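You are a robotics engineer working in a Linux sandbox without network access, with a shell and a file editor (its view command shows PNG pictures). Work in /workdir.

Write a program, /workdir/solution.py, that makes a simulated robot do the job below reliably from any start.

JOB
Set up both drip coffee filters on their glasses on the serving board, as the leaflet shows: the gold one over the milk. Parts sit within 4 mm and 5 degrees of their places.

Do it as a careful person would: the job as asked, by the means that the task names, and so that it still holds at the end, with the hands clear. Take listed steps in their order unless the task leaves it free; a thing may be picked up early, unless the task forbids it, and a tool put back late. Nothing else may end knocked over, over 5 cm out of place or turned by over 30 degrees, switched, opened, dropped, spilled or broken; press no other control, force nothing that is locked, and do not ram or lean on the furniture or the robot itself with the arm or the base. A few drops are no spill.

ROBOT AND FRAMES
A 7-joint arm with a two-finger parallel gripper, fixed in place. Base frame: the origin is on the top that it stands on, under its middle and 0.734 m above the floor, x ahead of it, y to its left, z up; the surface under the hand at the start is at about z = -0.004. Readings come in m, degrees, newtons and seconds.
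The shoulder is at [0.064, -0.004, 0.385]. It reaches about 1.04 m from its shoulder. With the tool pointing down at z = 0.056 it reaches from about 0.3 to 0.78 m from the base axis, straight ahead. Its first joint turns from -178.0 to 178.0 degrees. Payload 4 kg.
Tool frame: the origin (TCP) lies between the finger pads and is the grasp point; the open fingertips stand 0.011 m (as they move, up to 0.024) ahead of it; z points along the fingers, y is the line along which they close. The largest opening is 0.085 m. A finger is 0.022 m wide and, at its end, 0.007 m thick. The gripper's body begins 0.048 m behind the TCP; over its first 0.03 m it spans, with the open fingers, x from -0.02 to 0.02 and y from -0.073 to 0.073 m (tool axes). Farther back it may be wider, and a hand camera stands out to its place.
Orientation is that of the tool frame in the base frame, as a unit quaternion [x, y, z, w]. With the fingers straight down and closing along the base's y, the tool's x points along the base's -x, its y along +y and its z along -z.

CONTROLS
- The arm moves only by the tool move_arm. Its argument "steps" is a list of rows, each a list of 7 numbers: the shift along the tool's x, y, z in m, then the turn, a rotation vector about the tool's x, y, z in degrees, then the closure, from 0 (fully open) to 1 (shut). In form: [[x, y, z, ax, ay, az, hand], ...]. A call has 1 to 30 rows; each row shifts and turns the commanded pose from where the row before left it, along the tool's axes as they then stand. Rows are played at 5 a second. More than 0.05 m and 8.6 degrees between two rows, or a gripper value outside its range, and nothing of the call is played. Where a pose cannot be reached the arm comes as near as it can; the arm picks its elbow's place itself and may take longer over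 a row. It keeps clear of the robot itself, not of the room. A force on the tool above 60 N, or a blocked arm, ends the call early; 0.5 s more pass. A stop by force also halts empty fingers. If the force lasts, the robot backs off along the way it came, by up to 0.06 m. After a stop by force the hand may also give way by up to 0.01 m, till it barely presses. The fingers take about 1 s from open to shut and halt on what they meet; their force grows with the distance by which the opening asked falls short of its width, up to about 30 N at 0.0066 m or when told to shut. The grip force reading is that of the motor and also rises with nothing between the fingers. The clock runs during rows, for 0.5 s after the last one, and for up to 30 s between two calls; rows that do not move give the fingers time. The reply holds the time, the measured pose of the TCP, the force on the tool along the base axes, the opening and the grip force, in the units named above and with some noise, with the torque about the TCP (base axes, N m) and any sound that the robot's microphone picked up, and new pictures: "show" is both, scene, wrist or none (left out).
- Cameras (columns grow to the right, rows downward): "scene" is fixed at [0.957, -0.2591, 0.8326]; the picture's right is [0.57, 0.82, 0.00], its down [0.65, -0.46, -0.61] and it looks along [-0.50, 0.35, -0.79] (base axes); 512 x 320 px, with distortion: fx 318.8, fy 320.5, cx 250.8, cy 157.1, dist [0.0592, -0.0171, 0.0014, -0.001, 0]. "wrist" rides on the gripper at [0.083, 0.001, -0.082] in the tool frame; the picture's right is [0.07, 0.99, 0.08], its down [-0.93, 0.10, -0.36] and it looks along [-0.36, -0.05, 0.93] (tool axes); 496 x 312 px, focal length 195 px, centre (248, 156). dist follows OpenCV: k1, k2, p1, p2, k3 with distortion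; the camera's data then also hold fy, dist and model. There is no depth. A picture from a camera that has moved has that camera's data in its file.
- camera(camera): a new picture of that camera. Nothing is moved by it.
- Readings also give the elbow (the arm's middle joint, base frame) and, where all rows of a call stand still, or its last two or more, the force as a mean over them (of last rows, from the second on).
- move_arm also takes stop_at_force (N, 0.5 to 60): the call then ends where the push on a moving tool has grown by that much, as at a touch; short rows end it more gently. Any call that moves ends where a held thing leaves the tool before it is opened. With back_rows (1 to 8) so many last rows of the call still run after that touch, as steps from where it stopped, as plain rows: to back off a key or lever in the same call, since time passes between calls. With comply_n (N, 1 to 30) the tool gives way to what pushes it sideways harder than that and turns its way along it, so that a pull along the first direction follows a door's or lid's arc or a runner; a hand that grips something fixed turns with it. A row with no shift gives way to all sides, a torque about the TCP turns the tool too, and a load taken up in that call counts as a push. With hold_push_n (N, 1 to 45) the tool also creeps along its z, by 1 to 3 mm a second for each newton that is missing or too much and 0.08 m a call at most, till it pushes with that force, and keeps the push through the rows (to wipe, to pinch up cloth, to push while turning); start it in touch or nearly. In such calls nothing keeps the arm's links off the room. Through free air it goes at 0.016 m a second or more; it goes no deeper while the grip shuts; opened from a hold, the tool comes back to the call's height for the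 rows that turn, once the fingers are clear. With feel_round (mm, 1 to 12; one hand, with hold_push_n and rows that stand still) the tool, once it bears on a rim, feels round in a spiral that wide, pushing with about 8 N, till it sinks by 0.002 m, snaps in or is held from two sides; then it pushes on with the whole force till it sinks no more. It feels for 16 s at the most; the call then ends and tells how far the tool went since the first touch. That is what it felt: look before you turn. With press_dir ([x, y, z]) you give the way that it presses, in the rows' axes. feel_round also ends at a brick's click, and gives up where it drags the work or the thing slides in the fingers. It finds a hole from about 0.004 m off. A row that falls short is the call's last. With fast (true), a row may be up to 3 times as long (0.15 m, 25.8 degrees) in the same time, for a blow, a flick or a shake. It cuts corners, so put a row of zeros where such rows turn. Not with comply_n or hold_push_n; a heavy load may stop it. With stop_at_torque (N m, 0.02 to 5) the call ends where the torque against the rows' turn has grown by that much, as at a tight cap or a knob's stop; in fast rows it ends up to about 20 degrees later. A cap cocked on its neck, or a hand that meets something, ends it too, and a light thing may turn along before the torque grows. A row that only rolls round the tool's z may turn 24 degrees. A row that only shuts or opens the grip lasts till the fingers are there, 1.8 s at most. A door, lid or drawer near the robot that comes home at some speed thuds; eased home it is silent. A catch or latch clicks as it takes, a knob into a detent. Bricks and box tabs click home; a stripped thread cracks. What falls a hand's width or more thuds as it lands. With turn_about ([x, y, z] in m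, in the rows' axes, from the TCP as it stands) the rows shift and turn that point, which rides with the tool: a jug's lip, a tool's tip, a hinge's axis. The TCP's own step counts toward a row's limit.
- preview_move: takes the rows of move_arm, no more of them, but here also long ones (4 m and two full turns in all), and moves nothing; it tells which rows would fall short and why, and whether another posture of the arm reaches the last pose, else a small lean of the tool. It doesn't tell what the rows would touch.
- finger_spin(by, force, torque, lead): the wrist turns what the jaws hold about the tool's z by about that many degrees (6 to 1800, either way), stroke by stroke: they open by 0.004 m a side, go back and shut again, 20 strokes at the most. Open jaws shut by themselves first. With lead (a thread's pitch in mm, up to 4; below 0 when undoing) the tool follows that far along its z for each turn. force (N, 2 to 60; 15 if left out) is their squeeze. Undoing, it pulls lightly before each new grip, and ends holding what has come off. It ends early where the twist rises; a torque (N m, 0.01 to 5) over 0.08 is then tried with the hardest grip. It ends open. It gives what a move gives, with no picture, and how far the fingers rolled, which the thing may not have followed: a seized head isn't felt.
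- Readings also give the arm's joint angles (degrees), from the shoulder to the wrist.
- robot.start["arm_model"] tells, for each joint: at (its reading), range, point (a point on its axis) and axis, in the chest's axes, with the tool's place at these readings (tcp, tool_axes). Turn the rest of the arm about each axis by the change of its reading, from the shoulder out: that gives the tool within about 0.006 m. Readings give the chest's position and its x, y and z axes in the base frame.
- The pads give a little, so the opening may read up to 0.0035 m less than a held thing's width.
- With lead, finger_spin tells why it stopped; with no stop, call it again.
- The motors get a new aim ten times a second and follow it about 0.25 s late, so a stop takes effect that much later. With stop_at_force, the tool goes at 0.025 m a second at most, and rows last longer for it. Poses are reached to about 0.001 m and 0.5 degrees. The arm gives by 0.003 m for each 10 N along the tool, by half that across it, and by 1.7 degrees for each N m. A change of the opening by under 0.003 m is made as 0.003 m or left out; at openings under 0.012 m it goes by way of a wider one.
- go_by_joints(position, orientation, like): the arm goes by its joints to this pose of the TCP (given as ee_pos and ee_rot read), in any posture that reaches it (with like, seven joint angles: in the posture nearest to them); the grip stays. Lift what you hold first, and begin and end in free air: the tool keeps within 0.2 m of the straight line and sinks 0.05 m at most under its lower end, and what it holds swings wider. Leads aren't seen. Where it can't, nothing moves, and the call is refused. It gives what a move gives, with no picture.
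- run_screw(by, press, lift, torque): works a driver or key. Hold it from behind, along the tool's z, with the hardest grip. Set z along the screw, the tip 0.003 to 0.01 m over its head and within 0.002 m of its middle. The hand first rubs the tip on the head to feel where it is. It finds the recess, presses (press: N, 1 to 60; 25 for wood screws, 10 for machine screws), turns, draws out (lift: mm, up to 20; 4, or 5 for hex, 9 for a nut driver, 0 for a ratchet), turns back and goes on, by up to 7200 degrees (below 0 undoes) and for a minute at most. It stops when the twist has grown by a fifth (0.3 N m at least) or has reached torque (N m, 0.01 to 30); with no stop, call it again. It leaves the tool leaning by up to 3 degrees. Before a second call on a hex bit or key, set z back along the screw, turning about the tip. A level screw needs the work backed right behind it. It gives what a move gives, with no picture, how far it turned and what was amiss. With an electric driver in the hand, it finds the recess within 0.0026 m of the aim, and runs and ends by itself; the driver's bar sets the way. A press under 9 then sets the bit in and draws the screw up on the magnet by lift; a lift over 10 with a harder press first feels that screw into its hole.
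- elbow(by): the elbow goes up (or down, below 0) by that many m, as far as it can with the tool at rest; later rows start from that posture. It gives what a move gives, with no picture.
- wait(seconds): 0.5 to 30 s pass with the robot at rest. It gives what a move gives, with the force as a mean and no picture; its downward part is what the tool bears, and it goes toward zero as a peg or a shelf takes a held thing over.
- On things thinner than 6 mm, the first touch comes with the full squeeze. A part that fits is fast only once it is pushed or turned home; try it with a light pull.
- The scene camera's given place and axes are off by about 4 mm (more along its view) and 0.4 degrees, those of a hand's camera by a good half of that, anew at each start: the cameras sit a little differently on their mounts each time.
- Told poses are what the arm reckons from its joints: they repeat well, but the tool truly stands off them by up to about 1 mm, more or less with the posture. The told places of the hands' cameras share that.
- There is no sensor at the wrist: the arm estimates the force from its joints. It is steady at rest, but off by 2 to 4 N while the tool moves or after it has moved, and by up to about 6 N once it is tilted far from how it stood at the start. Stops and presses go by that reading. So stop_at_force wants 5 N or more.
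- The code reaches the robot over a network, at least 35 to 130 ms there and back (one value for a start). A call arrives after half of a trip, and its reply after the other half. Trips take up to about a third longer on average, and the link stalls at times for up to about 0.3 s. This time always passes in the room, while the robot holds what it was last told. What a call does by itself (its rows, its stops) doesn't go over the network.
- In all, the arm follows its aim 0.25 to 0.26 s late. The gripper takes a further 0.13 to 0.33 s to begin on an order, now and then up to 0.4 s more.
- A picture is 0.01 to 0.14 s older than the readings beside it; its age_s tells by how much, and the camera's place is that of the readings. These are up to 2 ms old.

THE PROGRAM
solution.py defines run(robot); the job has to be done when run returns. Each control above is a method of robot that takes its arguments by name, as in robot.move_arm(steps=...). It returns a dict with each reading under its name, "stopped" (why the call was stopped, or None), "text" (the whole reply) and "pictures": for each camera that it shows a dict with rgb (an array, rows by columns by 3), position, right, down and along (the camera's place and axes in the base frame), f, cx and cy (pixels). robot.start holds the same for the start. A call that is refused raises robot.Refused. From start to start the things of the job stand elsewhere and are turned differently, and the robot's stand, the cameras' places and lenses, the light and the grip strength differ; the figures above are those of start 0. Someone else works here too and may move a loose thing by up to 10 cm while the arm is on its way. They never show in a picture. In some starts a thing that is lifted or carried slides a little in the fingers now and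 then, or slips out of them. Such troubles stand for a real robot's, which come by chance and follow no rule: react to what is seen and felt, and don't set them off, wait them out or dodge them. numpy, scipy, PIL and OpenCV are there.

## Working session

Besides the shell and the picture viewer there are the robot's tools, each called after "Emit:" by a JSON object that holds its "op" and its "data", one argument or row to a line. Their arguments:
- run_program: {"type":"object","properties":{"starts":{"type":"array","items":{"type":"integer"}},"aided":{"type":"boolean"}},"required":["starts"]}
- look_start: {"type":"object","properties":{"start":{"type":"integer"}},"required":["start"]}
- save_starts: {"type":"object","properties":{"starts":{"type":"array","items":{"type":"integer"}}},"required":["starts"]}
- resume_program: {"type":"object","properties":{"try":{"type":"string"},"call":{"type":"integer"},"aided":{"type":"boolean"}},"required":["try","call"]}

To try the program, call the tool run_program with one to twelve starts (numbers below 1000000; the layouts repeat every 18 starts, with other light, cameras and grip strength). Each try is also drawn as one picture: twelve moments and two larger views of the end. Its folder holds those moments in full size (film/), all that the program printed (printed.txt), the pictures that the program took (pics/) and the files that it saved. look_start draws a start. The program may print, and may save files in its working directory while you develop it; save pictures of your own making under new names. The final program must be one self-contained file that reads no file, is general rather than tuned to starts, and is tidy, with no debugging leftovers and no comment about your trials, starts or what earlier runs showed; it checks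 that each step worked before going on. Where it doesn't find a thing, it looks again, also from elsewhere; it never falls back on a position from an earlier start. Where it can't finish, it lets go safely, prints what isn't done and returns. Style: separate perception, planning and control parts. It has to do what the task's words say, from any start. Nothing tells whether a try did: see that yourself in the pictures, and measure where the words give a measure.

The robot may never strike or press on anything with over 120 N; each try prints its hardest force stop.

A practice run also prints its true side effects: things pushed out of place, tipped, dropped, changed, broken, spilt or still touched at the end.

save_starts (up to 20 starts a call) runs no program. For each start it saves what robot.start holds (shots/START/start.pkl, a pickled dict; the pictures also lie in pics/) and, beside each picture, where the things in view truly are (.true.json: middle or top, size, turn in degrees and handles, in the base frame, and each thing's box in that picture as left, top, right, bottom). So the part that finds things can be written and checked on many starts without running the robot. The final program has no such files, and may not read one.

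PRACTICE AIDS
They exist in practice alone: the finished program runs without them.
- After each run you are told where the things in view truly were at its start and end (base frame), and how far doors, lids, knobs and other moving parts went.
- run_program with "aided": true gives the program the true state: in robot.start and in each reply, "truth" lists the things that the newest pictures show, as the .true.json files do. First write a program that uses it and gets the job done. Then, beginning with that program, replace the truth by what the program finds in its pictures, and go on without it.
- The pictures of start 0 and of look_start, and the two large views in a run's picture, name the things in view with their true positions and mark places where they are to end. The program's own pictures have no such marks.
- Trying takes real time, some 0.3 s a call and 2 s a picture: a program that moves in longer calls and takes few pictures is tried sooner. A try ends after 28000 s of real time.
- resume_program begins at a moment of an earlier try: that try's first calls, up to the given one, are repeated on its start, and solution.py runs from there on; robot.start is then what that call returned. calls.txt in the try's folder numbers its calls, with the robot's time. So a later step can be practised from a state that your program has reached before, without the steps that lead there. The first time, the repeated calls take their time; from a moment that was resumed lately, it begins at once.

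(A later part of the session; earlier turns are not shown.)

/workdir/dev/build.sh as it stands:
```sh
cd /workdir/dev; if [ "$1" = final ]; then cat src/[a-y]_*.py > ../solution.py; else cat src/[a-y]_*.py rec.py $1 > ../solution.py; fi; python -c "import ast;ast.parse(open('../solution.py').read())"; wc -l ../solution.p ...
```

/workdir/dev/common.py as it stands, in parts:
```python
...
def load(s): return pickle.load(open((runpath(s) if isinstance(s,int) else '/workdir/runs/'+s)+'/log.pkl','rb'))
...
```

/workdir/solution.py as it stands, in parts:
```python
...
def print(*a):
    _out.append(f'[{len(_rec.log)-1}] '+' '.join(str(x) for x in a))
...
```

Emit:
{"op": "run_program", "data": {
  "starts": [20016,25007,40001,40502,41003,41504,42005,42506,43010,43511,44012,44513],
  "aided": true
}}

```text
start 20016: the program ran to its end; ended at 658 s after 333 calls; force stops 0; side effects: none; picture: runs/029_start20016/film.png
truly, at the start (base frame, m): milk glass middle [0.63, 0.193, 0.048], turned -47.0 degrees; gold filter dish middle [0.259, -0.014, 0.007], turned -6.0 degrees; gold filter chamber middle [0.341, 0.217, 0.035], turned 27.0 degrees; gold filter press middle [0.281, 0.125, 0.022], turned 21.0 degrees; gold filter lid middle [0.721, 0.16, 0.022], turned -54.0 degrees; plain glass middle [0.431, 0.221, 0.048], turned 89.0 degrees; silver filter dish middle [0.725, -0.039, 0.007], turned 128.0 degrees; silver filter chamber middle [0.538, 0.194, 0.035], turned -90.0 degrees; silver filter press middle [0.533, -0.028, 0.011], turned -80.0 degrees; silver filter lid middle [0.234, 0.233, 0.022], turned -155.0 degrees; serving board middle [0.477, 0.084, 0.017], turned -3.0 degrees; coffee work board middle [0.479, 0.121, 0.002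], turned -3.0 degrees
truly, at the end (base frame, m): milk glass middle [0.421, 0.086, 0.057], turned -47.0 degrees; gold filter dish middle [0.422, 0.087, 0.101], turned 94.0 degrees; gold filter chamber middle [0.421, 0.087, 0.128], turned 27.0 degrees; gold filter lid middle [0.422, 0.087, 0.164], turned -55.0 degrees; plain glass middle [0.533, 0.081, 0.057], turned 89.0 degrees; silver filter dish middle [0.533, 0.081, 0.101], turned 179.0 degrees; silver filter chamber middle [0.533, 0.082, 0.128], turned -90.0 degrees; silver filter lid middle [0.533, 0.081, 0.164], turned -165.0 degrees; serving board middle [0.477, 0.084, 0.017], turned -3.0 degrees; coffee work board middle [0.479, 0.121, 0.002], turned -3.0 degrees; leaflet middle [0.456, 0.382, 0.129], turned -5.0 degrees
[333] Both filters are set up on their glasses.
[333] cpu 79

start 25007: the program ran to its end; ended at 618 s after 315 calls; force stops 0; side effects: none; picture: runs/029_start25007/film.png
truly, at the start (base frame, m): milk glass middle [0.505, 0.145, 0.046], turned 38.0 degrees; gold filter dish middle [0.758, 0.176, 0.013], turned -67.0 degrees; gold filter chamber middle [0.426, 0.12, 0.032], turned -162.0 degrees; gold filter press middle [0.473, -0.1, 0.019], turned 126.0 degrees; gold filter lid middle [0.301, -0.003, 0.018], turned -174.0 degrees; plain glass middle [0.588, 0.206, 0.046], turned -17.0 degrees; silver filter dish middle [0.401, -0.134, 0.013], turned 132.0 degrees; silver filter chamber middle [0.366, 0.034, 0.032], turned -98.0 degrees; silver filter press middle [0.741, 0.045, 0.007], turned -138.0 degrees; silver filter lid middle [0.663, 0.291, 0.018], turned -106.0 degrees; serving board middle [0.563, 0.038, 0.013], turned 43.0 degrees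; coffee work board middle [0.536, 0.066, -0.002], turned 43.0 degrees; leaflet middle [0.345, 0.262, 0.125], turned 46.0 degrees
truly, at the end (base frame, m): milk glass middle [0.521, -0.001, 0.055], turned 38.0 degrees; gold filter dish middle [0.521, -0.001, 0.099], turned -68.0 degrees; gold filter chamber middle [0.521, -0.001, 0.127], turned -161.0 degrees; gold filter lid middle [0.522, -0.001, 0.163], turned -177.0 degrees; plain glass middle [0.603, 0.077, 0.055], turned -17.0 degrees; silver filter dish middle [0.604, 0.077, 0.099], turned -179.0 degrees; silver filter chamber middle [0.605, 0.077, 0.127], turned -98.0 degrees; silver filter lid middle [0.604, 0.077, 0.163], turned -110.0 degrees; serving board middle [0.563, 0.038, 0.013], turned 43.0 degrees; coffee work board middle [0.536, 0.066, -0.002], turned 43.0 degrees; leaflet middle [0.345, 0.262, 0.125], turned 46.0 degrees
[315] Both filters are set up on their glasses.
[315] cpu 74

start 40001: the program ran to its end; ended at 623 s after 318 calls; force stops 0; side effects: none; picture: runs/029_start40001/film.png
truly, at the start (base frame, m): milk glass middle [0.505, 0.145, 0.046], turned 38.0 degrees; gold filter dish middle [0.759, 0.176, 0.013], turned -67.0 degrees; gold filter chamber middle [0.426, 0.12, 0.032], turned -162.0 degrees; gold filter press middle [0.473, -0.1, 0.019], turned 126.0 degrees; gold filter lid middle [0.301, -0.003, 0.018], turned -174.0 degrees; plain glass middle [0.588, 0.206, 0.046], turned -17.0 degrees; silver filter dish middle [0.401, -0.134, 0.013], turned 132.0 degrees; silver filter chamber middle [0.366, 0.034, 0.032], turned -98.0 degrees; silver filter press middle [0.741, 0.045, 0.007], turned -138.0 degrees; silver filter lid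 middle [0.663, 0.291, 0.018], turned -106.0 degrees
truly, at the end (base frame, m): milk glass middle [0.521, -0.001, 0.055], turned 38.0 degrees; gold filter dish middle [0.521, -0.001, 0.099], turned -66.0 degrees; gold filter chamber middle [0.522, -0.001, 0.127], turned -162.0 degrees; gold filter lid middle [0.522, -0.001, 0.163], turned -175.0 degrees; plain glass middle [0.604, 0.077, 0.055], turned -17.0 degrees; silver filter dish middle [0.603, 0.078, 0.099], turned -178.0 degrees; silver filter chamber middle [0.603, 0.077, 0.127], turned -97.0 degrees; silver filter lid middle [0.604, 0.077, 0.163], turned -107.0 degrees; serving board middle [0.563, 0.038, 0.013], turned 43.0 degrees; coffee work board middle [0.536, 0.066, -0.002], turned 43.0 degrees; leaflet middle [0.345, 0.262, 0.125], turned 46.0 degrees
[318] Both filters are set up on their glasses.
[318] cpu 76

start 40502: the program ran to its end; ended at 730 s after 375 calls; force stops 0; side effects: none; picture: runs/029_start40502/film.png
truly, at the start (base frame, m): milk glass middle [0.561, 0.298, 0.048], turned -11.0 degrees; gold filter dish middle [0.195, 0.145, 0.017], turned 167.0 degrees; gold filter chamber middle [0.349, 0.316, 0.036], turned 95.0 degrees; gold filter press middle [0.277, 0.142, 0.023], turned 178.0 degrees; gold filter lid middle [0.659, 0.285, 0.023], turned 144.0 degrees; plain glass middle [0.273, 0.32, 0.048], turned -54.0 degrees; silver filter dish middle [0.725, 0.116, 0.017], turned 115.0 degrees; silver filter chamber middle [0.466, 0.326, 0.036], turned -126.0 degrees; silver filter press middle [0.468, 0.081, 0.012], turned -77.0 degrees; silver filter lid middle [0.163, 0.309, 0.023], turned 141.0 degrees; leaflet middle [0.413, 0.506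, 0.131], turned 7.0 degrees; serving board middle [0.432, 0.192, 0.018], turned 2.0 degrees; coffee work board middle [0.43, 0.232, 0.004], turned 2.0 degrees
truly, at the end (base frame, m): milk glass middle [0.371, 0.194, 0.057], turned -22.0 degrees; gold filter dish middle [0.371, 0.194, 0.098], turned 169.0 degrees; gold filter chamber middle [0.371, 0.194, 0.125], turned 95.0 degrees; gold filter lid middle [0.371, 0.193, 0.159], turned 138.0 degrees; plain glass middle [0.478, 0.198, 0.057], turned -54.0 degrees; silver filter dish middle [0.477, 0.198, 0.098], turned 115.0 degrees; silver filter chamber middle [0.478, 0.197, 0.125], turned -126.0 degrees; silver filter lid middle [0.479, 0.197, 0.159], turned 121.0 degrees; serving board middle [0.425, 0.195, 0.018], turned 2.0 degrees; coffee work board middle [0.43, 0.232, 0.004], turned 2.0 degrees; leaflet middle [0.413, 0.506, 0.131], turned 7.0 degrees
[69] gold glass: it slipped out of the fingers
[112]   update missing/weak/moved [] [] [('gold seat', 7), ('silver seat', 7)]
[112]   found gold glass  16 -6 2.12
[375] Both filters are set up on their glasses.
[375] cpu 110

start 41003: the program ran to its end; ended at 615 s after 313 calls; force stops 0; side effects: none; picture: runs/029_start41003/film.png
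truly, at the start (base frame, m): milk glass middle [0.635, 0.294, 0.042], turned -157.0 degrees; gold filter dish middle [0.222, 0.174, 0.011], turned -141.0 degrees; gold filter chamber middle [0.504, 0.323, 0.03], turned 28.0 degrees; gold filter press middle [0.304, 0.199, 0.016], turned -121.0 degrees; gold filter lid middle [0.219, 0.334, 0.016], turned 56.0 degrees; plain glass middle [0.401, 0.319, 0.042], turned -140.0 degrees; silver filter dish middle [0.751, 0.126, 0.011], turned -110.0 degrees; silver filter chamber middle [0.304, 0.339, 0.03], turned 1.0 degrees; silver filter press middle [0.648, 0.069, 0.005], turned 175.0 degrees; silver filter lid middle [0.7, 0.269, 0.016], turned -3.0 degrees
truly, at the end (base frame, m): milk glass middle [0.408, 0.197, 0.051], turned -157.0 degrees; gold filter dish middle [0.407, 0.197, 0.093], turned -141.0 degrees; gold filter chamber middle [0.408, 0.198, 0.12], turned 28.0 degrees; gold filter lid middle [0.409, 0.197, 0.155], turned 58.0 degrees; plain glass middle [0.518, 0.191, 0.051], turned -141.0 degrees; silver filter dish middle [0.518, 0.191, 0.093], turned -112.0 degrees; silver filter chamber middle [0.518, 0.191, 0.12], turned 0.0 degrees; silver filter lid middle [0.517, 0.192, 0.155], turned -2.0 degrees; serving board middle [0.463, 0.194, 0.011], turned -3.0 degrees; coffee work board middle [0.465, 0.234, -0.003], turned -3.0 degrees; leaflet middle [0.45, 0.51, 0.123], turned -3.0 degrees
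[313] Both filters are set up on their glasses.
[313] cpu 75

start 41504: the program ran to its end; ended at 617 s after 314 calls; force stops 0; side effects: none; picture: runs/029_start41504/film.png
truly, at the start (base frame, m): milk glass middle [0.453, 0.363, 0.045], turned 24.0 degrees; gold filter dish middle [0.174, 0.205, 0.014], turned 133.0 degrees; gold filter chamber middle [0.286, 0.336, 0.033], turned -57.0 degrees; gold filter press middle [0.58, 0.184, 0.02], turned 131.0 degrees; gold filter lid middle [0.669, 0.313, 0.019], turned -169.0 degrees; plain glass middle [0.384, 0.336, 0.045], turned -110.0 degrees; silver filter dish middle [0.686, 0.176, 0.014], turned 178.0 degrees; silver filter chamber middle [0.565, 0.347, 0.033], turned -90.0 degrees; silver filter press middle [0.28, 0.173, 0.02], turned -35.0 degrees; silver filter lid middle [0.159, 0.329, 0.019], turned -118.0 degrees; serving board middle [0.427, 0.223, 0.014], turned 3.0 degrees; coffee work board middle [0.425, 0.264, 0.0], turned 3.0 degrees; leaflet middle [0.386, 0.541, 0.127], turned 7.0 degrees
truly, at the end (base frame, m): milk glass middle [0.372, 0.221, 0.054], turned 20.0 degrees; gold filter dish middle [0.372, 0.221, 0.097], turned 133.0 degrees; gold filter chamber middle [0.371, 0.221, 0.123], turned -57.0 degrees; gold filter lid middle [0.371, 0.221, 0.158], turned -169.0 degrees; plain glass middle [0.482, 0.225, 0.054], turned -111.0 degrees; silver filter dish middle [0.482, 0.225, 0.097], turned 178.0 degrees; silver filter chamber middle [0.481, 0.225, 0.123], turned -90.0 degrees; silver filter lid middle [0.482, 0.225, 0.159], turned -124.0 degrees; serving board middle [0.427, 0.223, 0.014], turned 3.0 degrees; coffee work board middle [0.425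, 0.264, 0.0], turned 3.0 degrees; leaflet middle [0.386, 0.541, 0.127], turned 7.0 degrees
[46]   update missing/weak/moved [] [('gold glass', 1.4)] []
[59]   update missing/weak/moved [] [('gold glass', 1.44)] []
[314] Both filters are set up on their glasses.
[314] cpu 75

start 42005: the program ran to its end; ended at 655 s after 330 calls; force stops 0; side effects: none; picture: runs/029_start42005/film.png
truly, at the start (base frame, m): milk glass middle [0.493, 0.286, 0.051], turned -12.0 degrees; gold filter dish middle [0.239, 0.049, 0.01], turned 154.0 degrees; gold filter chamber middle [0.371, 0.308, 0.038], turned -38.0 degrees; gold filter press middle [0.274, 0.168, 0.024], turned -121.0 degrees; gold filter lid middle [0.656, 0.274, 0.024], turned -15.0 degrees; plain glass middle [0.276, 0.27, 0.051], turned -156.0 degrees; silver filter dish middle [0.689, 0.096, 0.015], turned -63.0 degrees; silver filter chamber middle [0.564, 0.303, 0.038], turned 106.0 degrees; silver filter press middle [0.697, 0.181, 0.024], turned -160.0 degrees; silver filter lid middle [0.212, 0.323, 0.024], turned 111.0 degrees; serving board middle [0.439, 0.177, 0.019], turned 4.0 degrees; coffee work board middle [0.437, 0.215, 0.005], turned 4.0 degrees; leaflet middle [0.41, 0.487, 0.132], turned 4.0 degrees
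truly, at the end (base frame, m): milk glass middle [0.383, 0.174, 0.059], turned -12.0 degrees; gold filter dish middle [0.383, 0.174, 0.102], turned 115.0 degrees; gold filter chamber middle [0.385, 0.173, 0.129], turned -37.0 degrees; gold filter lid middle [0.384, 0.173, 0.165], turned -15.0 degrees; plain glass middle [0.494, 0.18, 0.059], turned -156.0 degrees; silver filter dish middle [0.494, 0.18, 0.102], turned -63.0 degrees; silver filter chamber middle [0.495, 0.181, 0.129], turned 106.0 degrees; silver filter lid middle [0.495, 0.18, 0.165], turned 101.0 degrees; serving board middle [0.439, 0.177, 0.019], turned 4.0 degrees; coffee work board middle [0.437, 0.215, 0.005], turned 4.0 degrees; leaflet middle [0.41, 0.487, 0.132], turned 4.0 degrees
[330] Both filters are set up on their glasses.
[330] cpu 76

start 42506: the program ran to its end; ended at 730 s after 357 calls; force stops 0; side effects: none; picture: runs/029_start42506/film.png
truly, at the start (base frame, m): milk glass middle [0.205, 0.386, 0.051], turned 177.0 degrees; gold filter dish middle [0.359, 0.687, 0.017], turned -40.0 degrees; gold filter chamber middle [0.187, 0.559, 0.037], turned 81.0 degrees; gold filter press middle [0.139, 0.164, 0.019], turned -28.0 degrees; gold filter lid middle [0.227, 0.683, 0.023], turned -98.0 degrees; plain glass middle [0.214, 0.305, 0.051], turned 143.0 degrees; silver filter dish middle [0.346, 0.232, 0.017], turned -141.0 degrees; silver filter chamber middle [0.216, 0.489, 0.037], turned 144.0 degrees; silver filter press middle [0.425, 0.605, 0.018], turned -145.0 degrees; silver filter lid middle [0.235, 0.231, 0.023], turned 99.0 degrees; serving board middle [0.317, 0.443, 0.018], turned 91.0 degrees; coffee work board middle [0.278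, 0.443, 0.003], turned 91.0 degrees; leaflet middle [0.004, 0.454, 0.13], turned 87.0 degrees
truly, at the end (base frame, m): milk glass middle [0.32, 0.385, 0.06], turned 177.0 degrees; gold filter dish middle [0.32, 0.385, 0.104], turned -40.0 degrees; gold filter chamber middle [0.32, 0.386, 0.132], turned 80.0 degrees; gold filter lid middle [0.319, 0.386, 0.169], turned -99.0 degrees; plain glass middle [0.316, 0.501, 0.06], turned 137.0 degrees; silver filter dish middle [0.316, 0.501, 0.104], turned -100.0 degrees; silver filter chamber middle [0.316, 0.501, 0.132], turned 144.0 degrees; silver filter lid middle [0.317, 0.501, 0.169], turned 94.0 degrees; serving board middle [0.317, 0.443, 0.018], turned 91.0 degrees; coffee work board middle [0.278, 0.443, 0.003], turned 91.0 degrees; leaflet middle [0.004, 0.454, 0.13], turned 87.0 degrees
[218]   meas gold press close_in [-4.6  1.6  0. ] tilt 19.9 21.7 1.65
[244]   meas gold press inspect [ 5.3  1.  -4. ] tilt 12.1 0.0 2.2
[357] Both filters are set up on their glasses.
[357] cpu 76

start 43010: the program ran to its end; ended at 704 s after 353 calls; force stops 0; side effects: none; picture: runs/029_start43010/film.png
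truly, at the start (base frame, m): milk glass middle [0.205, 0.386, 0.051], turned 177.0 degrees; gold filter dish middle [0.359, 0.687, 0.017], turned -40.0 degrees; gold filter chamber middle [0.187, 0.559, 0.037], turned 81.0 degrees; gold filter press middle [0.139, 0.164, 0.019], turned -27.0 degrees; gold filter lid middle [0.227, 0.683, 0.023], turned -98.0 degrees; plain glass middle [0.214, 0.305, 0.051], turned 143.0 degrees; silver filter dish middle [0.346, 0.232, 0.017], turned -141.0 degrees; silver filter chamber middle [0.216, 0.489, 0.037], turned 144.0 degrees; silver filter press middle [0.435, 0.605, 0.012], turned -144.0 degrees; silver filter lid middle [0.235, 0.231, 0.023], turned 99.0 degrees; serving board middle [0.317, 0.443, 0.018], turned 91.0 degrees; coffee work board middle [0.278, 0.443, 0.003], turned 91.0 degrees
truly, at the end (base frame, m): milk glass middle [0.319, 0.387, 0.06], turned 177.0 degrees; gold filter dish middle [0.32, 0.387, 0.104], turned -40.0 degrees; gold filter chamber middle [0.321, 0.387, 0.132], turned 81.0 degrees; gold filter lid middle [0.319, 0.387, 0.169], turned -99.0 degrees; plain glass middle [0.316, 0.501, 0.06], turned 143.0 degrees; silver filter dish middle [0.315, 0.501, 0.104], turned -99.0 degrees; silver filter chamber middle [0.316, 0.501, 0.132], turned 143.0 degrees; silver filter lid middle [0.317, 0.502, 0.169], turned 99.0 degrees; serving board middle [0.317, 0.443, 0.018], turned 91.0 degrees; coffee work board middle [0.278, 0.443, 0.003], turned 91.0 degrees; leaflet middle [0.004, 0.454, 0.13], turned 87.0 degrees
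[221]   meas gold press close_in [-3.4  0.4  0. ] tilt 21.8 20.7 1.57
[247]   meas gold press inspect [ 4.5  3.1 -3.7] tilt 12.1 0.0 2.04
[353] Both filters are set up on their glasses.
[353] cpu 77

start 43511: the program ran to its end; ended at 709 s after 358 calls; force stops 0; side effects: none; picture: runs/029_start43511/film.png
truly, at the start (base frame, m): milk glass middle [0.505, 0.145, 0.046], turned 38.0 degrees; gold filter dish middle [0.759, 0.176, 0.013], turned -67.0 degrees; gold filter chamber middle [0.426, 0.12, 0.032], turned -162.0 degrees; gold filter press middle [0.473, -0.1, 0.019], turned 126.0 degrees; gold filter lid middle [0.301, -0.003, 0.018], turned -174.0 degrees; plain glass middle [0.588, 0.206, 0.046], turned -17.0 degrees; silver filter dish middle [0.401, -0.134, 0.013], turned 132.0 degrees; silver filter chamber middle [0.366, 0.034, 0.032], turned -98.0 degrees; silver filter press middle [0.741, 0.045, 0.007], turned -138.0 degrees; silver filter lid middle [0.663, 0.291, 0.018], turned -106.0 degrees; serving board middle [0.563, 0.038, 0.013], turned 43.0 degrees; coffee work board middle [0.536, 0.066, -0.002], turned 43.0 degrees
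truly, at the end (base frame, m): milk glass middle [0.522, -0.001, 0.055], turned 38.0 degrees; gold filter dish middle [0.522, 0.0, 0.099], turned -68.0 degrees; gold filter chamber middle [0.522, -0.001, 0.127], turned -161.0 degrees; gold filter lid middle [0.522, 0.0, 0.163], turned -175.0 degrees; plain glass middle [0.604, 0.077, 0.055], turned -16.0 degrees; silver filter dish middle [0.604, 0.078, 0.099], turned 179.0 degrees; silver filter chamber middle [0.603, 0.078, 0.127], turned -98.0 degrees; silver filter lid middle [0.604, 0.077, 0.163], turned -107.0 degrees; serving board middle [0.563, 0.038, 0.013], turned 43.0 degrees; coffee work board middle [0.536, 0.066, -0.002], turned 43.0 degrees; leaflet middle [0.345, 0.262, 0.125], turned 46.0 degrees
[88]   LOST silver glass close_in 0.41
[88] silver glass: something is not where it should be
[127]   found silver glass  0 0 2.38
[358] Both filters are set up on their glasses.
[358] cpu 109

start 44012: the program ran to its end; ended at 647 s after 314 calls; force stops 0; side effects: none; picture: runs/029_start44012/film.png
truly, at the start (base frame, m): milk glass middle [0.561, 0.299, 0.048], turned -11.0 degrees; gold filter dish middle [0.195, 0.145, 0.017], turned 167.0 degrees; gold filter chamber middle [0.349, 0.317, 0.036], turned 95.0 degrees; gold filter press middle [0.277, 0.142, 0.023], turned 178.0 degrees; gold filter lid middle [0.659, 0.285, 0.023], turned 144.0 degrees; plain glass middle [0.273, 0.32, 0.048], turned -54.0 degrees; silver filter dish middle [0.725, 0.116, 0.017], turned 115.0 degrees; silver filter chamber middle [0.466, 0.327, 0.036], turned -126.0 degrees; silver filter press middle [0.468, 0.081, 0.012], turned -77.0 degrees; silver filter lid middle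 [0.163, 0.309, 0.023], turned 141.0 degrees; serving board middle [0.431, 0.192, 0.018], turned 2.0 degrees; coffee work board middle [0.43, 0.232, 0.004], turned 2.0 degrees
truly, at the end (base frame, m): milk glass middle [0.377, 0.191, 0.057], turned -11.0 degrees; gold filter dish middle [0.378, 0.19, 0.099], turned 167.0 degrees; gold filter chamber middle [0.378, 0.19, 0.125], turned 95.0 degrees; gold filter lid middle [0.378, 0.19, 0.159], turned 141.0 degrees; plain glass middle [0.484, 0.194, 0.057], turned -55.0 degrees; silver filter dish middle [0.484, 0.194, 0.099], turned 116.0 degrees; silver filter chamber middle [0.484, 0.195, 0.125], turned -126.0 degrees; silver filter lid middle [0.484, 0.194, 0.159], turned 121.0 degrees; serving board middle [0.43, 0.193, 0.018], turned 2.0 degrees; coffee work board middle [0.43, 0.232, 0.004], turned 2.0 degrees; leaflet middle [0.413, 0.506, 0.131], turned 7.0 degrees
[314] Both filters are set up on their glasses.
[314] cpu 75

start 44513: the program ran to its end; ended at 720 s after 360 calls; force stops 0; side effects: none; picture: runs/029_start44513/film.png
truly, at the start (base frame, m): milk glass middle [0.635, 0.294, 0.042], turned -157.0 degrees; gold filter dish middle [0.222, 0.174, 0.011], turned -141.0 degrees; gold filter chamber middle [0.504, 0.323, 0.03], turned 28.0 degrees; gold filter lid middle [0.219, 0.334, 0.016], turned 56.0 degrees; plain glass middle [0.401, 0.319, 0.042], turned -140.0 degrees; silver filter dish middle [0.751, 0.126, 0.011], turned -110.0 degrees; silver filter chamber middle [0.304, 0.339, 0.03], turned 1.0 degrees; silver filter press middle [0.648, 0.069, 0.005], turned 175.0 degrees; silver filter lid middle [0.7, 0.269, 0.016], turned -3.0 degrees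; serving board middle [0.463, 0.194, 0.011], turned -3.0 degrees; coffee work board middle [0.465, 0.234, -0.003], turned -3.0 degrees
truly, at the end (base frame, m): milk glass middle [0.408, 0.198, 0.051], turned -157.0 degrees; gold filter dish middle [0.407, 0.199, 0.093], turned -143.0 degrees; gold filter chamber middle [0.407, 0.198, 0.12], turned 28.0 degrees; gold filter lid middle [0.408, 0.198, 0.155], turned 58.0 degrees; silver filter dish middle [0.517, 0.192, 0.093], turned -111.0 degrees; silver filter chamber middle [0.517, 0.192, 0.12], turned 0.0 degrees; silver filter lid middle [0.518, 0.192, 0.155], turned -3.0 degrees; serving board middle [0.463, 0.194, 0.011], turned -3.0 degrees; coffee work board middle [0.465, 0.234, -0.003], turned -3.0 degrees; leaflet middle [0.45, 0.51, 0.123], turned -3.0 degrees
[266] gold lid: it slipped out of the fingers
[305]   found gold lid  0 0 2.01
[360] Both filters are set up on their glasses.
[360] cpu 89
```

```bash
cd /workdir/dev && timeout 400 python ev.py 029; sh build.sh final && grep -nE "truth|pickle|open\(|imwrite|TODO|debug" ../solution.py; awk 'length>120' ../solution.py | wc -l; md5sum ../solution.py; cp ../solution.py old/final_030.py; python -c "print([(s,s%18) for s in [50004+1009*i for i in range(24)]])"
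```

```text
029_start20016 1.0 0.5 0.5 1.0 0.5 dz10 | 0.5 0.5 1.0 1.0 0.5 dz10 sc-0.2 F4@192 elb4 nopre0
029_start25007 0.8 0.8 0.8 0.8 0.6 dz10 | 1.4 0.6 0.8 0.8 0.6 dz10 sc-0.3 F5@150 elb2 nopre0
029_start40001 0.8 0.8 0.6 0.8 0.6 dz10 | 0.6 2.0 1.4 0.6 0.6 dz10 sc0.1 F4@169 elb1 nopre0
029_start40502 1.2 1.2 1.2 1.2 0.9 dz10 | 1.1 1.6 0.2 0.2 0.9 dz10 sc0.1 F6@187 elb3 nopre0 69:travel gold glass 136:put gold glass (74, 'thud')
029_start41003 0.8 1.7 1.4 0.8 0.3 dz10 | 0.8 0.8 0.8 0.9 0.9 dz10 sc-0.2 F5@125 elb1 nopre0
029_start41504 1.1 1.1 1.9 1.1 1.9 dz10 | 1.1 1.1 0.9 0.9 1.1 dz11 sc-0.1 F6@53 elb2 nopre0 275:put gold lid
029_start42005 1.4 1.4 0.9 1.2 0.2 dz11 | 0.8 0.8 1.1 0.2 1.4 dz11 sc-0.2 F6@191 elb2 nopre0
029_start42506 2.2 2.2 2.0 2.0 1.0 dz11 | 1.0 1.0 1.0 1.4 1.4 dz11 sc-0.0 F4@37 elb0 nopre0
029_start43010 1.4 2.2 3.2 2.0 1.4 dz11 | 1.0 1.4 1.0 1.0 2.2 dz11 sc0.0 F5@229 elb1 nopre0
029_start43511 0.6 0.6 0.6 0.9 0.6 dz10 | 0.6 1.5 2.0 1.4 0.6 dz10 sc-0.1 F4@135 elb2 nopre0
029_start44012 0.2 1.6 1.6 2.4 1.6 dz10 | 1.2 1.2 0.9 0.9 1.2 dz10 sc0.0 F7@166 elb2 nopre0
029_start44513 1.4 2.8 2.1 1.7 1.4 dz10 | 0.9 0.9 0.9 1.5 1.1 dz10 sc-0.3 F4@123 elb2 nopre0 266:take gold lid
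1682 ../solution.py
0
1e94219359adb2e12c4e93e45a33b189  ../solution.py
[(50004, 0), (51013, 1), (52022, 2), (53031, 3), (54040, 4), (55049, 5), (56058, 6), (57067, 7), (58076, 8), (59085, 9), (60094, 10), (61103, 11), (62112, 12), (63121, 13), (64130, 14), (65139, 15), (66148, 16), (67157, 17), (68166, 0), (69175, 1), (70184, 2), (71193, 3), (72202, 4), (73211, 5)]
```

Emit:
{"op": "run_program", "data": {
  "starts": [50004,51013,52022,53031,54040,55049,56058,57067,58076,59085,60094,61103]
}}

```text
start 50004: the program ran to its end; ended at 676 s after 331 calls; force stops 0; side effects: none; picture: runs/030_start50004/film.png
truly, at the start (base frame, m): milk glass middle [0.63, 0.193, 0.048], turned -47.0 degrees; gold filter dish middle [0.259, -0.015, 0.007], turned -7.0 degrees; gold filter chamber middle [0.341, 0.217, 0.035], turned 27.0 degrees; gold filter press middle [0.281, 0.125, 0.022], turned 21.0 degrees; gold filter lid middle [0.721, 0.16, 0.022], turned -54.0 degrees; plain glass middle [0.431, 0.221, 0.048], turned 89.0 degrees; silver filter dish middle [0.725, -0.039, 0.007], turned 128.0 degrees; silver filter chamber middle [0.538, 0.194, 0.035], turned -90.0 degrees; silver filter press middle [0.533, -0.028, 0.011], turned -80.0 degrees; silver filter lid middle [0.234, 0.233, 0.022], turned -155.0 degrees
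truly, at the end (base frame, m): milk glass middle [0.422, 0.085, 0.057], turned -48.0 degrees; gold filter dish middle [0.421, 0.085, 0.1], turned 94.0 degrees; gold filter chamber middle [0.421, 0.086, 0.128], turned 27.0 degrees; gold filter lid middle [0.421, 0.086, 0.164], turned -60.0 degrees; plain glass middle [0.534, 0.081, 0.057], turned 88.0 degrees; silver filter dish middle [0.534, 0.082, 0.1], turned 177.0 degrees; silver filter chamber middle [0.534, 0.081, 0.128], turned -90.0 degrees; silver filter lid middle [0.533, 0.081, 0.164], turned -165.0 degrees; serving board middle [0.477, 0.084, 0.017], turned -3.0 degrees; coffee work board middle [0.479, 0.121, 0.002], turned -3.0 degrees; leaflet middle [0.456, 0.382, 0.129], turned -5.0 degrees
Both filters are set up on their glasses.

start 51013: the program ran to its end; ended at 757 s after 388 calls; force stops 0; side effects: none; picture: runs/030_start51013/film.png
truly, at the start (base frame, m): milk glass middle [0.57, 0.198, 0.043], turned -85.0 degrees; gold filter dish middle [0.188, 0.073, 0.013], turned 100.0 degrees; gold filter chamber middle [0.289, 0.189, 0.031], turned -85.0 degrees; gold filter press middle [0.278, 0.085, 0.018], turned 136.0 degrees; gold filter lid middle [0.225, 0.204, 0.018], turned 17.0 degrees; plain glass middle [0.481, 0.225, 0.043], turned -13.0 degrees; silver filter dish middle [0.686, 0.027, 0.013], turned -17.0 degrees; silver filter chamber middle [0.366, 0.217, 0.031], turned -103.0 degrees; silver filter press middle [0.54, -0.038, 0.006], turned 25.0 degrees; silver filter lid middle [0.65, 0.177, 0.018], turned 30.0 degrees; leaflet middle [0.539, 0.392, 0.125], turned -13.0 degrees; coffee work board middle [0.426, 0.125, -0.001], turned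 -6.0 degrees; serving board middle [0.423, 0.088, 0.013], turned -6.0 degrees
truly, at the end (base frame, m): milk glass middle [0.371, 0.093, 0.052], turned -85.0 degrees; gold filter dish middle [0.371, 0.093, 0.093], turned 69.0 degrees; gold filter chamber middle [0.371, 0.094, 0.118], turned -85.0 degrees; gold filter lid middle [0.372, 0.093, 0.152], turned 18.0 degrees; plain glass middle [0.476, 0.084, 0.052], turned -13.0 degrees; silver filter dish middle [0.476, 0.084, 0.093], turned -18.0 degrees; silver filter chamber middle [0.475, 0.083, 0.118], turned -102.0 degrees; silver filter lid middle [0.475, 0.083, 0.152], turned 21.0 degrees; serving board middle [0.423, 0.088, 0.013], turned -6.0 degrees; coffee work board middle [0.426, 0.125, -0.001], turned -6.0 degrees; leaflet middle [0.539, 0.392, 0.125], turned -13.0 degrees
silver lid: it slipped out of the fingers
Both filters are set up on their glasses.

start 52022: the program ran to its end; ended at 609 s after 313 calls; force stops 0; side effects: none; picture: runs/030_start52022/film.png
truly, at the start (base frame, m): milk glass middle [0.561, 0.299, 0.048], turned -11.0 degrees; gold filter dish middle [0.195, 0.145, 0.017], turned 167.0 degrees; gold filter chamber middle [0.349, 0.317, 0.036], turned 95.0 degrees; gold filter press middle [0.277, 0.142, 0.023], turned 178.0 degrees; gold filter lid middle [0.659, 0.285, 0.023], turned 144.0 degrees; plain glass middle [0.273, 0.32, 0.048], turned -54.0 degrees; silver filter dish middle [0.725, 0.116, 0.017], turned 115.0 degrees; silver filter chamber middle [0.466, 0.327, 0.036], turned -126.0 degrees; silver filter press middle [0.468, 0.081, 0.012], turned -77.0 degrees; silver filter lid middle [0.163, 0.309, 0.023], turned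 141.0 degrees; serving board middle [0.431, 0.192, 0.018], turned 2.0 degrees; coffee work board middle [0.43, 0.232, 0.004], turned 2.0 degrees; leaflet middle [0.413, 0.506, 0.131], turned 7.0 degrees
truly, at the end (base frame, m): milk glass middle [0.377, 0.19, 0.057], turned -11.0 degrees; gold filter dish middle [0.378, 0.189, 0.099], turned 167.0 degrees; gold filter chamber middle [0.378, 0.19, 0.125], turned 95.0 degrees; gold filter lid middle [0.379, 0.19, 0.159], turned 143.0 degrees; silver filter dish middle [0.484, 0.195, 0.098], turned 115.0 degrees; silver filter chamber middle [0.485, 0.195, 0.125], turned -126.0 degrees; silver filter lid middle [0.486, 0.194, 0.159], turned 121.0 degrees; serving board middle [0.431, 0.192, 0.018], turned 2.0 degrees; coffee work board middle [0.43, 0.232, 0.004], turned 2.0 degrees; leaflet middle [0.413, 0.506, 0.131], turned 7.0 degrees
Both filters are set up on their glasses.

start 53031: the program ran to its end; ended at 650 s after 324 calls; force stops 0; side effects: none; picture: runs/030_start53031/film.png
truly, at the start (base frame, m): milk glass middle [0.273, 0.361, 0.053], turned 136.0 degrees; gold filter dish middle [0.18, 0.166, 0.018], turned 61.0 degrees; gold filter chamber middle [0.371, 0.309, 0.039], turned -31.0 degrees; gold filter press middle [0.261, 0.178, 0.025], turned -39.0 degrees; gold filter lid middle [0.172, 0.339, 0.024], turned -132.0 degrees; plain glass middle [0.524, 0.363, 0.053], turned -28.0 degrees; silver filter dish middle [0.681, 0.14, 0.016], turned -174.0 degrees; silver filter chamber middle [0.442, 0.374, 0.039], turned 27.0 degrees; silver filter press middle [0.563, 0.228, 0.025], turned -56.0 degrees; silver filter lid middle [0.626, 0.339, 0.024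], turned -9.0 degrees; leaflet middle [0.425, 0.525, 0.13], turned 2.0 degrees; coffee work board middle [0.407, 0.249, 0.003], turned 5.0 degrees; serving board middle [0.41, 0.211, 0.019], turned 5.0 degrees
truly, at the end (base frame, m): milk glass middle [0.35, 0.203, 0.063], turned 136.0 degrees; gold filter dish middle [0.349, 0.204, 0.11], turned 82.0 degrees; gold filter chamber middle [0.349, 0.205, 0.139], turned -32.0 degrees; gold filter lid middle [0.35, 0.205, 0.178], turned -143.0 degrees; plain glass middle [0.472, 0.217, 0.063], turned -28.0 degrees; silver filter dish middle [0.471, 0.217, 0.11], turned -172.0 degrees; silver filter chamber middle [0.47, 0.217, 0.14], turned 26.0 degrees; silver filter lid middle [0.469, 0.217, 0.178], turned -9.0 degrees; serving board middle [0.41, 0.21, 0.019], turned 5.0 degrees; coffee work board middle [0.407, 0.249, 0.003], turned 5.0 degrees; leaflet middle [0.425, 0.525, 0.13], turned 2.0 degrees
Both filters are set up on their glasses.

start 54040: the program ran to its end; ended at 631 s after 321 calls; force stops 0; side effects: none; picture: runs/030_start54040/film.png
truly, at the start (base frame, m): milk glass middle [0.509, 0.188, 0.044], turned -26.0 degrees; gold filter dish middle [0.219, 0.07, 0.014], turned -63.0 degrees; gold filter chamber middle [0.419, 0.216, 0.032], turned 32.0 degrees; gold filter press middle [0.607, 0.089, 0.019], turned 24.0 degrees; gold filter lid middle [0.172, 0.277, 0.013], turned 132.0 degrees; plain glass middle [0.574, 0.224, 0.044], turned -92.0 degrees; silver filter dish middle [0.712, 0.047, 0.014], turned -66.0 degrees; silver filter chamber middle [0.338, 0.241, 0.032], turned 5.0 degrees; silver filter press middle [0.308, 0.059, 0.019], turned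 100.0 degrees; silver filter lid middle [0.701, 0.165, 0.019], turned 19.0 degrees; serving board middle [0.451, 0.094, 0.014], turned -2.0 degrees; coffee work board middle [0.452, 0.132, 0.0], turned -2.0 degrees; leaflet middle [0.491, 0.406, 0.127], turned -3.0 degrees
truly, at the end (base frame, m): milk glass middle [0.398, 0.096, 0.053], turned -26.0 degrees; gold filter dish middle [0.398, 0.097, 0.094], turned -73.0 degrees; gold filter chamber middle [0.399, 0.097, 0.12], turned 32.0 degrees; gold filter lid middle [0.399, 0.097, 0.154], turned 91.0 degrees; plain glass middle [0.503, 0.092, 0.053], turned -92.0 degrees; silver filter dish middle [0.504, 0.092, 0.094], turned -69.0 degrees; silver filter chamber middle [0.504, 0.092, 0.119], turned 5.0 degrees; silver filter lid middle [0.505, 0.092, 0.153], turned 19.0 degrees; serving board middle [0.451, 0.094, 0.014], turned -2.0 degrees; coffee work board middle [0.452, 0.132, 0.0], turned -2.0 degrees; leaflet middle [0.491, 0.406, 0.127], turned -3.0 degrees
Both filters are set up on their glasses.

start 55049: the program ran to its end; ended at 638 s after 315 calls; force stops 0; side effects: none; picture: runs/030_start55049/film.png
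truly, at the start (base frame, m): milk glass middle [0.505, 0.145, 0.046], turned 38.0 degrees; gold filter dish middle [0.758, 0.176, 0.013], turned -67.0 degrees; gold filter chamber middle [0.426, 0.12, 0.032], turned -162.0 degrees; gold filter press middle [0.473, -0.1, 0.019], turned 126.0 degrees; gold filter lid middle [0.301, -0.003, 0.018], turned -174.0 degrees; plain glass middle [0.588, 0.206, 0.046], turned -17.0 degrees; silver filter dish middle [0.401, -0.134, 0.013], turned 132.0 degrees; silver filter chamber middle [0.366, 0.034, 0.032], turned -98.0 degrees; silver filter press middle [0.741, 0.045, 0.007], turned -138.0 degrees; silver filter lid middle [0.663, 0.291, 0.018], turned -106.0 degrees; serving board middle [0.563, 0.038, 0.013], turned 43.0 degrees; coffee work board middle [0.536, 0.066, -0.002], turned 43.0 degrees; leaflet middle [0.345, 0.262, 0.125], turned 46.0 degrees
truly, at the end (base frame, m): milk glass middle [0.521, -0.002, 0.055], turned 38.0 degrees; gold filter dish middle [0.521, -0.001, 0.099], turned -67.0 degrees; gold filter chamber middle [0.522, -0.001, 0.127], turned -161.0 degrees; gold filter lid middle [0.521, -0.001, 0.163], turned -175.0 degrees; plain glass middle [0.604, 0.077, 0.055], turned -16.0 degrees; silver filter dish middle [0.603, 0.078, 0.099], turned -178.0 degrees; silver filter chamber middle [0.604, 0.077, 0.127], turned -98.0 degrees; silver filter lid middle [0.604, 0.076, 0.163], turned -107.0 degrees; serving board middle [0.563, 0.038, 0.013], turned 43.0 degrees; coffee work board middle [0.536, 0.066, -0.002], turned 43.0 degrees; leaflet middle [0.345, 0.262, 0.125], turned 46.0 degrees
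Both filters are set up on their glasses.

start 56058: the program ran to its end; ended at 632 s after 322 calls; force stops 0; side effects: none; picture: runs/030_start56058/film.png
truly, at the start (base frame, m): milk glass middle [0.371, -0.33, 0.053], turned 104.0 degrees; gold filter dish middle [0.173, -0.17, 0.019], turned 67.0 degrees; gold filter chamber middle [0.56, -0.297, 0.04], turned 38.0 degrees; gold filter press middle [0.253, -0.205, 0.026], turned 156.0 degrees; gold filter lid middle [0.712, -0.313, 0.021], turned -96.0 degrees; plain glass middle [0.288, -0.355, 0.053], turned -112.0 degrees; silver filter dish middle [0.644, -0.148, 0.019], turned 132.0 degrees; silver filter chamber middle [0.463, -0.31, 0.04], turned -2.0 degrees; silver filter press middle [0.562, -0.156, 0.026], turned -153.0 degrees; silver filter lid middle [0.178, -0.283, 0.025], turned 160.0 degrees; serving board middle [0.411, -0.19, 0.02], turned -174.0 degrees
truly, at the end (base frame, m): milk glass middle [0.469, -0.184, 0.063], turned 104.0 degrees; gold filter dish middle [0.469, -0.184, 0.108], turned 88.0 degrees; gold filter chamber middle [0.469, -0.185, 0.137], turned 38.0 degrees; gold filter lid middle [0.469, -0.185, 0.175], turned -96.0 degrees; plain glass middle [0.353, -0.196, 0.063], turned -112.0 degrees; silver filter dish middle [0.353, -0.196, 0.108], turned 133.0 degrees; silver filter chamber middle [0.354, -0.196, 0.137], turned -2.0 degrees; silver filter lid middle [0.354, -0.197, 0.175], turned 169.0 degrees; serving board middle [0.411, -0.19, 0.02], turned -174.0 degrees; coffee work board middle [0.415, -0.228, 0.005], turned -174.0 degrees; leaflet middle [0.388, -0.511, 0.132], turned -174.0 degrees
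Both filters are set up on their glasses.

start 57067: the program ran to its end; ended at 724 s after 362 calls; force stops 0; side effects: none; picture: runs/030_start57067/film.png
truly, at the start (base frame, m): milk glass middle [0.25, -0.293, 0.046], turned 125.0 degrees; gold filter dish middle [0.145, -0.667, 0.016], turned -170.0 degrees; gold filter chamber middle [0.252, -0.565, 0.034], turned 73.0 degrees; gold filter press middle [0.108, -0.278, 0.022], turned -147.0 degrees; gold filter lid middle [0.315, -0.178, 0.021], turned -90.0 degrees; plain glass middle [0.254, -0.366, 0.046], turned 47.0 degrees; silver filter dish middle [0.146, -0.215, 0.016], turned 70.0 degrees; silver filter chamber middle [0.25, -0.498, 0.034], turned 125.0 degrees; silver filter press middle [0.112, -0.575, 0.022], turned 174.0 degrees; silver filter lid middle [0.235, -0.662, 0.021], turned -93.0 degrees; leaflet middle [0.437, -0.464, 0.129], turned -91.0 degrees; coffee work board middle [0.186, -0.433, 0.002], turned -93.0 degrees; serving board middle [0.146, -0.431, 0.017], turned -93.0 degrees
truly, at the end (base frame, m): milk glass middle [0.147, -0.379, 0.055], turned 126.0 degrees; gold filter dish middle [0.147, -0.379, 0.095], turned -170.0 degrees; gold filter chamber middle [0.148, -0.378, 0.121], turned 73.0 degrees; gold filter lid middle [0.148, -0.378, 0.155], turned -89.0 degrees; plain glass middle [0.143, -0.483, 0.055], turned 47.0 degrees; silver filter dish middle [0.143, -0.483, 0.095], turned 70.0 degrees; silver filter chamber middle [0.144, -0.483, 0.121], turned 125.0 degrees; silver filter lid middle [0.144, -0.483, 0.155], turned -92.0 degrees; serving board middle [0.146, -0.431, 0.017], turned -93.0 degrees; coffee work board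 middle [0.186, -0.433, 0.002], turned -93.0 degrees; leaflet middle [0.437, -0.464, 0.129], turned -91.0 degrees
gold glass: something is not where it should be
Both filters are set up on their glasses.

start 58076: the program ran to its end; ended at 693 s after 359 calls; force stops 0; side effects: none; picture: runs/030_start58076/film.png
truly, at the start (base frame, m): milk glass middle [0.205, 0.386, 0.051], turned 177.0 degrees; gold filter dish middle [0.359, 0.687, 0.017], turned -40.0 degrees; gold filter chamber middle [0.187, 0.559, 0.037], turned 81.0 degrees; gold filter press middle [0.139, 0.164, 0.019], turned -28.0 degrees; gold filter lid middle [0.227, 0.683, 0.023], turned -98.0 degrees; plain glass middle [0.214, 0.305, 0.051], turned 143.0 degrees; silver filter dish middle [0.346, 0.232, 0.017], turned -141.0 degrees; silver filter chamber middle [0.216, 0.489, 0.037], turned 144.0 degrees; silver filter press middle [0.423, 0.606, 0.018], turned -145.0 degrees; silver filter lid middle [0.235, 0.231, 0.023], turned 99.0 degrees; leaflet middle [0.004, 0.454, 0.13], turned 87.0 degrees
truly, at the end (base frame, m): milk glass middle [0.317, 0.387, 0.06], turned 177.0 degrees; gold filter dish middle [0.317, 0.387, 0.104], turned -38.0 degrees; gold filter chamber middle [0.318, 0.387, 0.132], turned 80.0 degrees; gold filter lid middle [0.319, 0.387, 0.169], turned -98.0 degrees; plain glass middle [0.317, 0.5, 0.06], turned 143.0 degrees; silver filter dish middle [0.316, 0.5, 0.104], turned -101.0 degrees; silver filter chamber middle [0.317, 0.499, 0.132], turned 144.0 degrees; silver filter lid middle [0.317, 0.5, 0.169], turned 98.0 degrees; serving board middle [0.318, 0.444, 0.018], turned 91.0 degrees; coffee work board middle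 [0.278, 0.443, 0.003], turned 91.0 degrees; leaflet middle [0.004, 0.454, 0.13], turned 87.0 degrees
Both filters are set up on their glasses.

start 59085: the program ran to its end; ended at 638 s after 321 calls; force stops 0; side effects: none; picture: runs/030_start59085/film.png
truly, at the start (base frame, m): milk glass middle [0.587, 0.375, 0.05], turned -106.0 degrees; gold filter dish middle [0.714, 0.2, 0.018], turned -83.0 degrees; gold filter chamber middle [0.506, 0.345, 0.037], turned 80.0 degrees; gold filter press middle [0.318, 0.219, 0.024], turned -111.0 degrees; gold filter lid middle [0.187, 0.344, 0.023], turned 76.0 degrees; plain glass middle [0.398, 0.375, 0.05], turned -175.0 degrees; silver filter dish middle [0.251, 0.18, 0.018], turned 168.0 degrees; silver filter chamber middle [0.298, 0.33, 0.037], turned -166.0 degrees; silver filter press middle [0.569, 0.138, 0.019], turned -174.0 degrees; silver filter lid middle [0.687, 0.326, 0.023], turned 163.0 degrees; serving board middle [0.469, 0.232, 0.018], turned 5.0 degrees; coffee work board middle [0.466, 0.27, 0.004], turned 5.0 degrees; leaflet middle [0.454, 0.538, 0.131], turned 4.0 degrees
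truly, at the end (base frame, m): milk glass middle [0.414, 0.228, 0.058], turned -105.0 degrees; gold filter dish middle [0.415, 0.227, 0.101], turned -82.0 degrees; gold filter chamber middle [0.415, 0.227, 0.127], turned 80.0 degrees; gold filter lid middle [0.415, 0.226, 0.162], turned 65.0 degrees; plain glass middle [0.522, 0.24, 0.058], turned -176.0 degrees; silver filter dish middle [0.523, 0.239, 0.101], turned 167.0 degrees; silver filter chamber middle [0.524, 0.239, 0.127], turned -166.0 degrees; silver filter lid middle [0.524, 0.237, 0.162], turned 162.0 degrees; serving board middle [0.469, 0.234, 0.018], turned 5.0 degrees; coffee work board middle [0.466, 0.27, 0.004], turned 5.0 degrees; leaflet middle [0.454, 0.538, 0.131], turned 4.0 degrees
Both filters are set up on their glasses.

start 60094: the program ran to its end; ended at 907 s after 409 calls; force stops 0; side effects: phin dish silver on the floor; picture: runs/030_start60094/film.png
truly, at the start (base frame, m): milk glass middle [0.515, 0.188, 0.047], turned -3.0 degrees; gold filter dish middle [0.251, 0.067, 0.014], turned 98.0 degrees; gold filter chamber middle [0.642, 0.178, 0.034], turned -96.0 degrees; gold filter press middle [0.325, 0.026, 0.02], turned 30.0 degrees; gold filter lid middle [0.712, 0.129, 0.019], turned 32.0 degrees; plain glass middle [0.428, 0.165, 0.047], turned -83.0 degrees; silver filter dish middle [0.729, -0.079, 0.01], turned -120.0 degrees; silver filter chamber middle [0.349, 0.165, 0.034], turned -85.0 degrees; silver filter press middle [0.585, -0.078, 0.014], turned 179.0 degrees; silver filter lid middle [0.279, 0.215, 0.019], turned -135.0 degrees; leaflet middle [0.569, 0.353, 0.127], turned -6.0 degrees; coffee work board middle [0.488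, 0.082, 0.0], turned -5.0 degrees; serving board middle [0.485, 0.043, 0.014], turned -5.0 degrees
truly, at the end (base frame, m): gold filter dish middle [0.428, 0.046, 0.1], turned 99.0 degrees; gold filter chamber middle [0.642, 0.178, 0.034], turned -96.0 degrees; gold filter press middle [0.325, 0.026, 0.02], turned 30.0 degrees; gold filter lid middle [0.712, 0.129, 0.019], turned 32.0 degrees; plain glass middle [0.541, 0.037, 0.056], turned -83.0 degrees; silver filter chamber middle [0.349, 0.165, 0.034], turned -85.0 degrees; silver filter press middle [0.585, -0.078, 0.014], turned 179.0 degrees; silver filter lid middle [0.279, 0.215, 0.019], turned -135.0 degrees; serving board middle [0.485, 0.043, 0.014], turned -5.0 degrees; coffee work board middle [0.488, 0.082, 0.0], turned -5.0 degrees; leaflet middle [0.569, 0.353, 0.127], turned -6.0 degrees
silver dish: it slipped out of the fingers
silver dish: it was not found
silver dish: something is not where it should be
silver dish: it was not found
silver dish: it was not found
silver dish: something is not where it should be
Not done. Not in place: silver dish, gold chamber, silver chamber, gold press, silver press, gold lid, silver lid

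start 61103: the program ran to its end; ended at 651 s after 330 calls; force stops 0; side effects: none; picture: runs/030_start61103/film.png
truly, at the start (base frame, m): milk glass middle [0.493, 0.286, 0.051], turned -12.0 degrees; gold filter dish middle [0.239, 0.049, 0.01], turned 154.0 degrees; gold filter chamber middle [0.371, 0.308, 0.038], turned -38.0 degrees; gold filter press middle [0.274, 0.168, 0.024], turned -121.0 degrees; gold filter lid middle [0.656, 0.274, 0.024], turned -15.0 degrees; plain glass middle [0.276, 0.27, 0.051], turned -156.0 degrees; silver filter dish middle [0.689, 0.096, 0.015], turned -63.0 degrees; silver filter chamber middle [0.564, 0.304, 0.038], turned 106.0 degrees; silver filter press middle [0.697, 0.182, 0.024], turned -160.0 degrees; silver filter lid middle [0.212, 0.323, 0.024], turned 111.0 degrees; serving board middle [0.439, 0.177, 0.019], turned 4.0 degrees
truly, at the end (base frame, m): milk glass middle [0.384, 0.172, 0.059], turned -12.0 degrees; gold filter dish middle [0.384, 0.173, 0.102], turned 104.0 degrees; gold filter chamber middle [0.384, 0.172, 0.129], turned -38.0 degrees; gold filter lid middle [0.385, 0.172, 0.165], turned -15.0 degrees; plain glass middle [0.495, 0.18, 0.059], turned -156.0 degrees; silver filter dish middle [0.495, 0.179, 0.102], turned -65.0 degrees; silver filter chamber middle [0.495, 0.18, 0.129], turned 106.0 degrees; silver filter lid middle [0.495, 0.179, 0.165], turned 101.0 degrees; serving board middle [0.44, 0.177, 0.019], turned 4.0 degrees; coffee work board middle [0.437, 0.215, 0.005], turned 4.0 degrees; leaflet middle [0.41, 0.487, 0.132], turned 4.0 degrees
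Both filters are set up on their glasses.
```

```bash
cd /workdir && python - <<'E'
import glob,json,cv2,numpy as np
d='runs/030_start60094'
P=sorted(glob.glob(d+'/pics/*_wrist.png'))
calls=open(d+'/calls.txt').read().split('\n')
print('\n'.join(calls[130:165]))
T=[]
for p in P:
    n=int(p.split('/')[-1][:3])
    if 132<=n<=185:
        c=json.load(open(p[:-3]+'json')); print(n,c['position'],c['along'])
        im=cv2.imread(p); cv2.putText(im,str(n),(4,22),0,.8,(0,0,255),2); T.append(im)
T=T[:12]; T+=[0*T[0]]*(-len(T)%3)
cv2.imwrite('my/f60094.png',np.vstack([np.hstack(T[i:i+3]) for i in range(0,len(T),3)]))
E
```

```text
131 297.4 s preview_move
132 301.1 s move_arm
133 303.3 s move_arm
134 304.2 s move_arm
135 304.4 s preview_move
136 308.9 s move_arm
137 309.8 s move_arm
138 310.1 s preview_move
139 312.9 s move_arm
140 317.6 s move_arm
141 318.4 s move_arm
142 318.7 s preview_move
143 323.6 s move_arm
144 327.6 s move_arm
145 328.5 s move_arm
146 330.9 s move_arm
147 331.1 s preview_move
148 334.7 s move_arm
149 338.9 s move_arm
150 339.8 s move_arm
151 342.3 s move_arm
152 344.2 s move_arm
153 346.0 s move_arm
154 346.9 s move_arm
155 347.3 s preview_move
156 351.8 s move_arm
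157 352.6 s move_arm
158 354.1 s move_arm
159 356.6 s move_arm
160 357.9 s elbow
161 358.1 s preview_move
162 361.0 s move_arm
163 363.4 s move_arm
164 364.3 s move_arm
165 364.5 s preview_move
132 [0.5879, 0.1014, 0.2352] [-0.3074, -0.3493, -0.8852]
135 [0.5973, -0.02, 0.2349] [-0.2946, 0.3659, -0.8828]
141 [0.2941, 0.1807, 0.1466] [-0.3374, -0.4326, -0.8361]
145 [0.3007, 0.1718, 0.1395] [-0.3379, -0.4321, -0.8361]
149 [0.4778, 0.142, 0.2331] [-0.3593, -0.3752, -0.8545]
151 [0.4777, 0.1404, 0.2161] [-0.3541, -0.3664, -0.8604]
160 [0.4863, -0.007, 0.2464] [-0.315, 0.3537, -0.8807]
163 [0.471, 0.115, 0.2473] [-0.2867, -0.369, -0.8841]
168 [0.7873, -0.028, 0.1637] [-0.377, -0.2822, -0.8822]
172 [0.7714, -0.1485, 0.1646] [-0.2138, 0.4143, -0.8847]
178 [0.8053, -0.0364, 0.1626] [-0.4472, 0.007, -0.8943]
182 [0.8059, -0.0384, 0.1585] [-0.4435, 0.0053, -0.8963]
185 [0.6208, 0.1068, 0.2405] [-0.4675, -0.1881, -0.8638]
```

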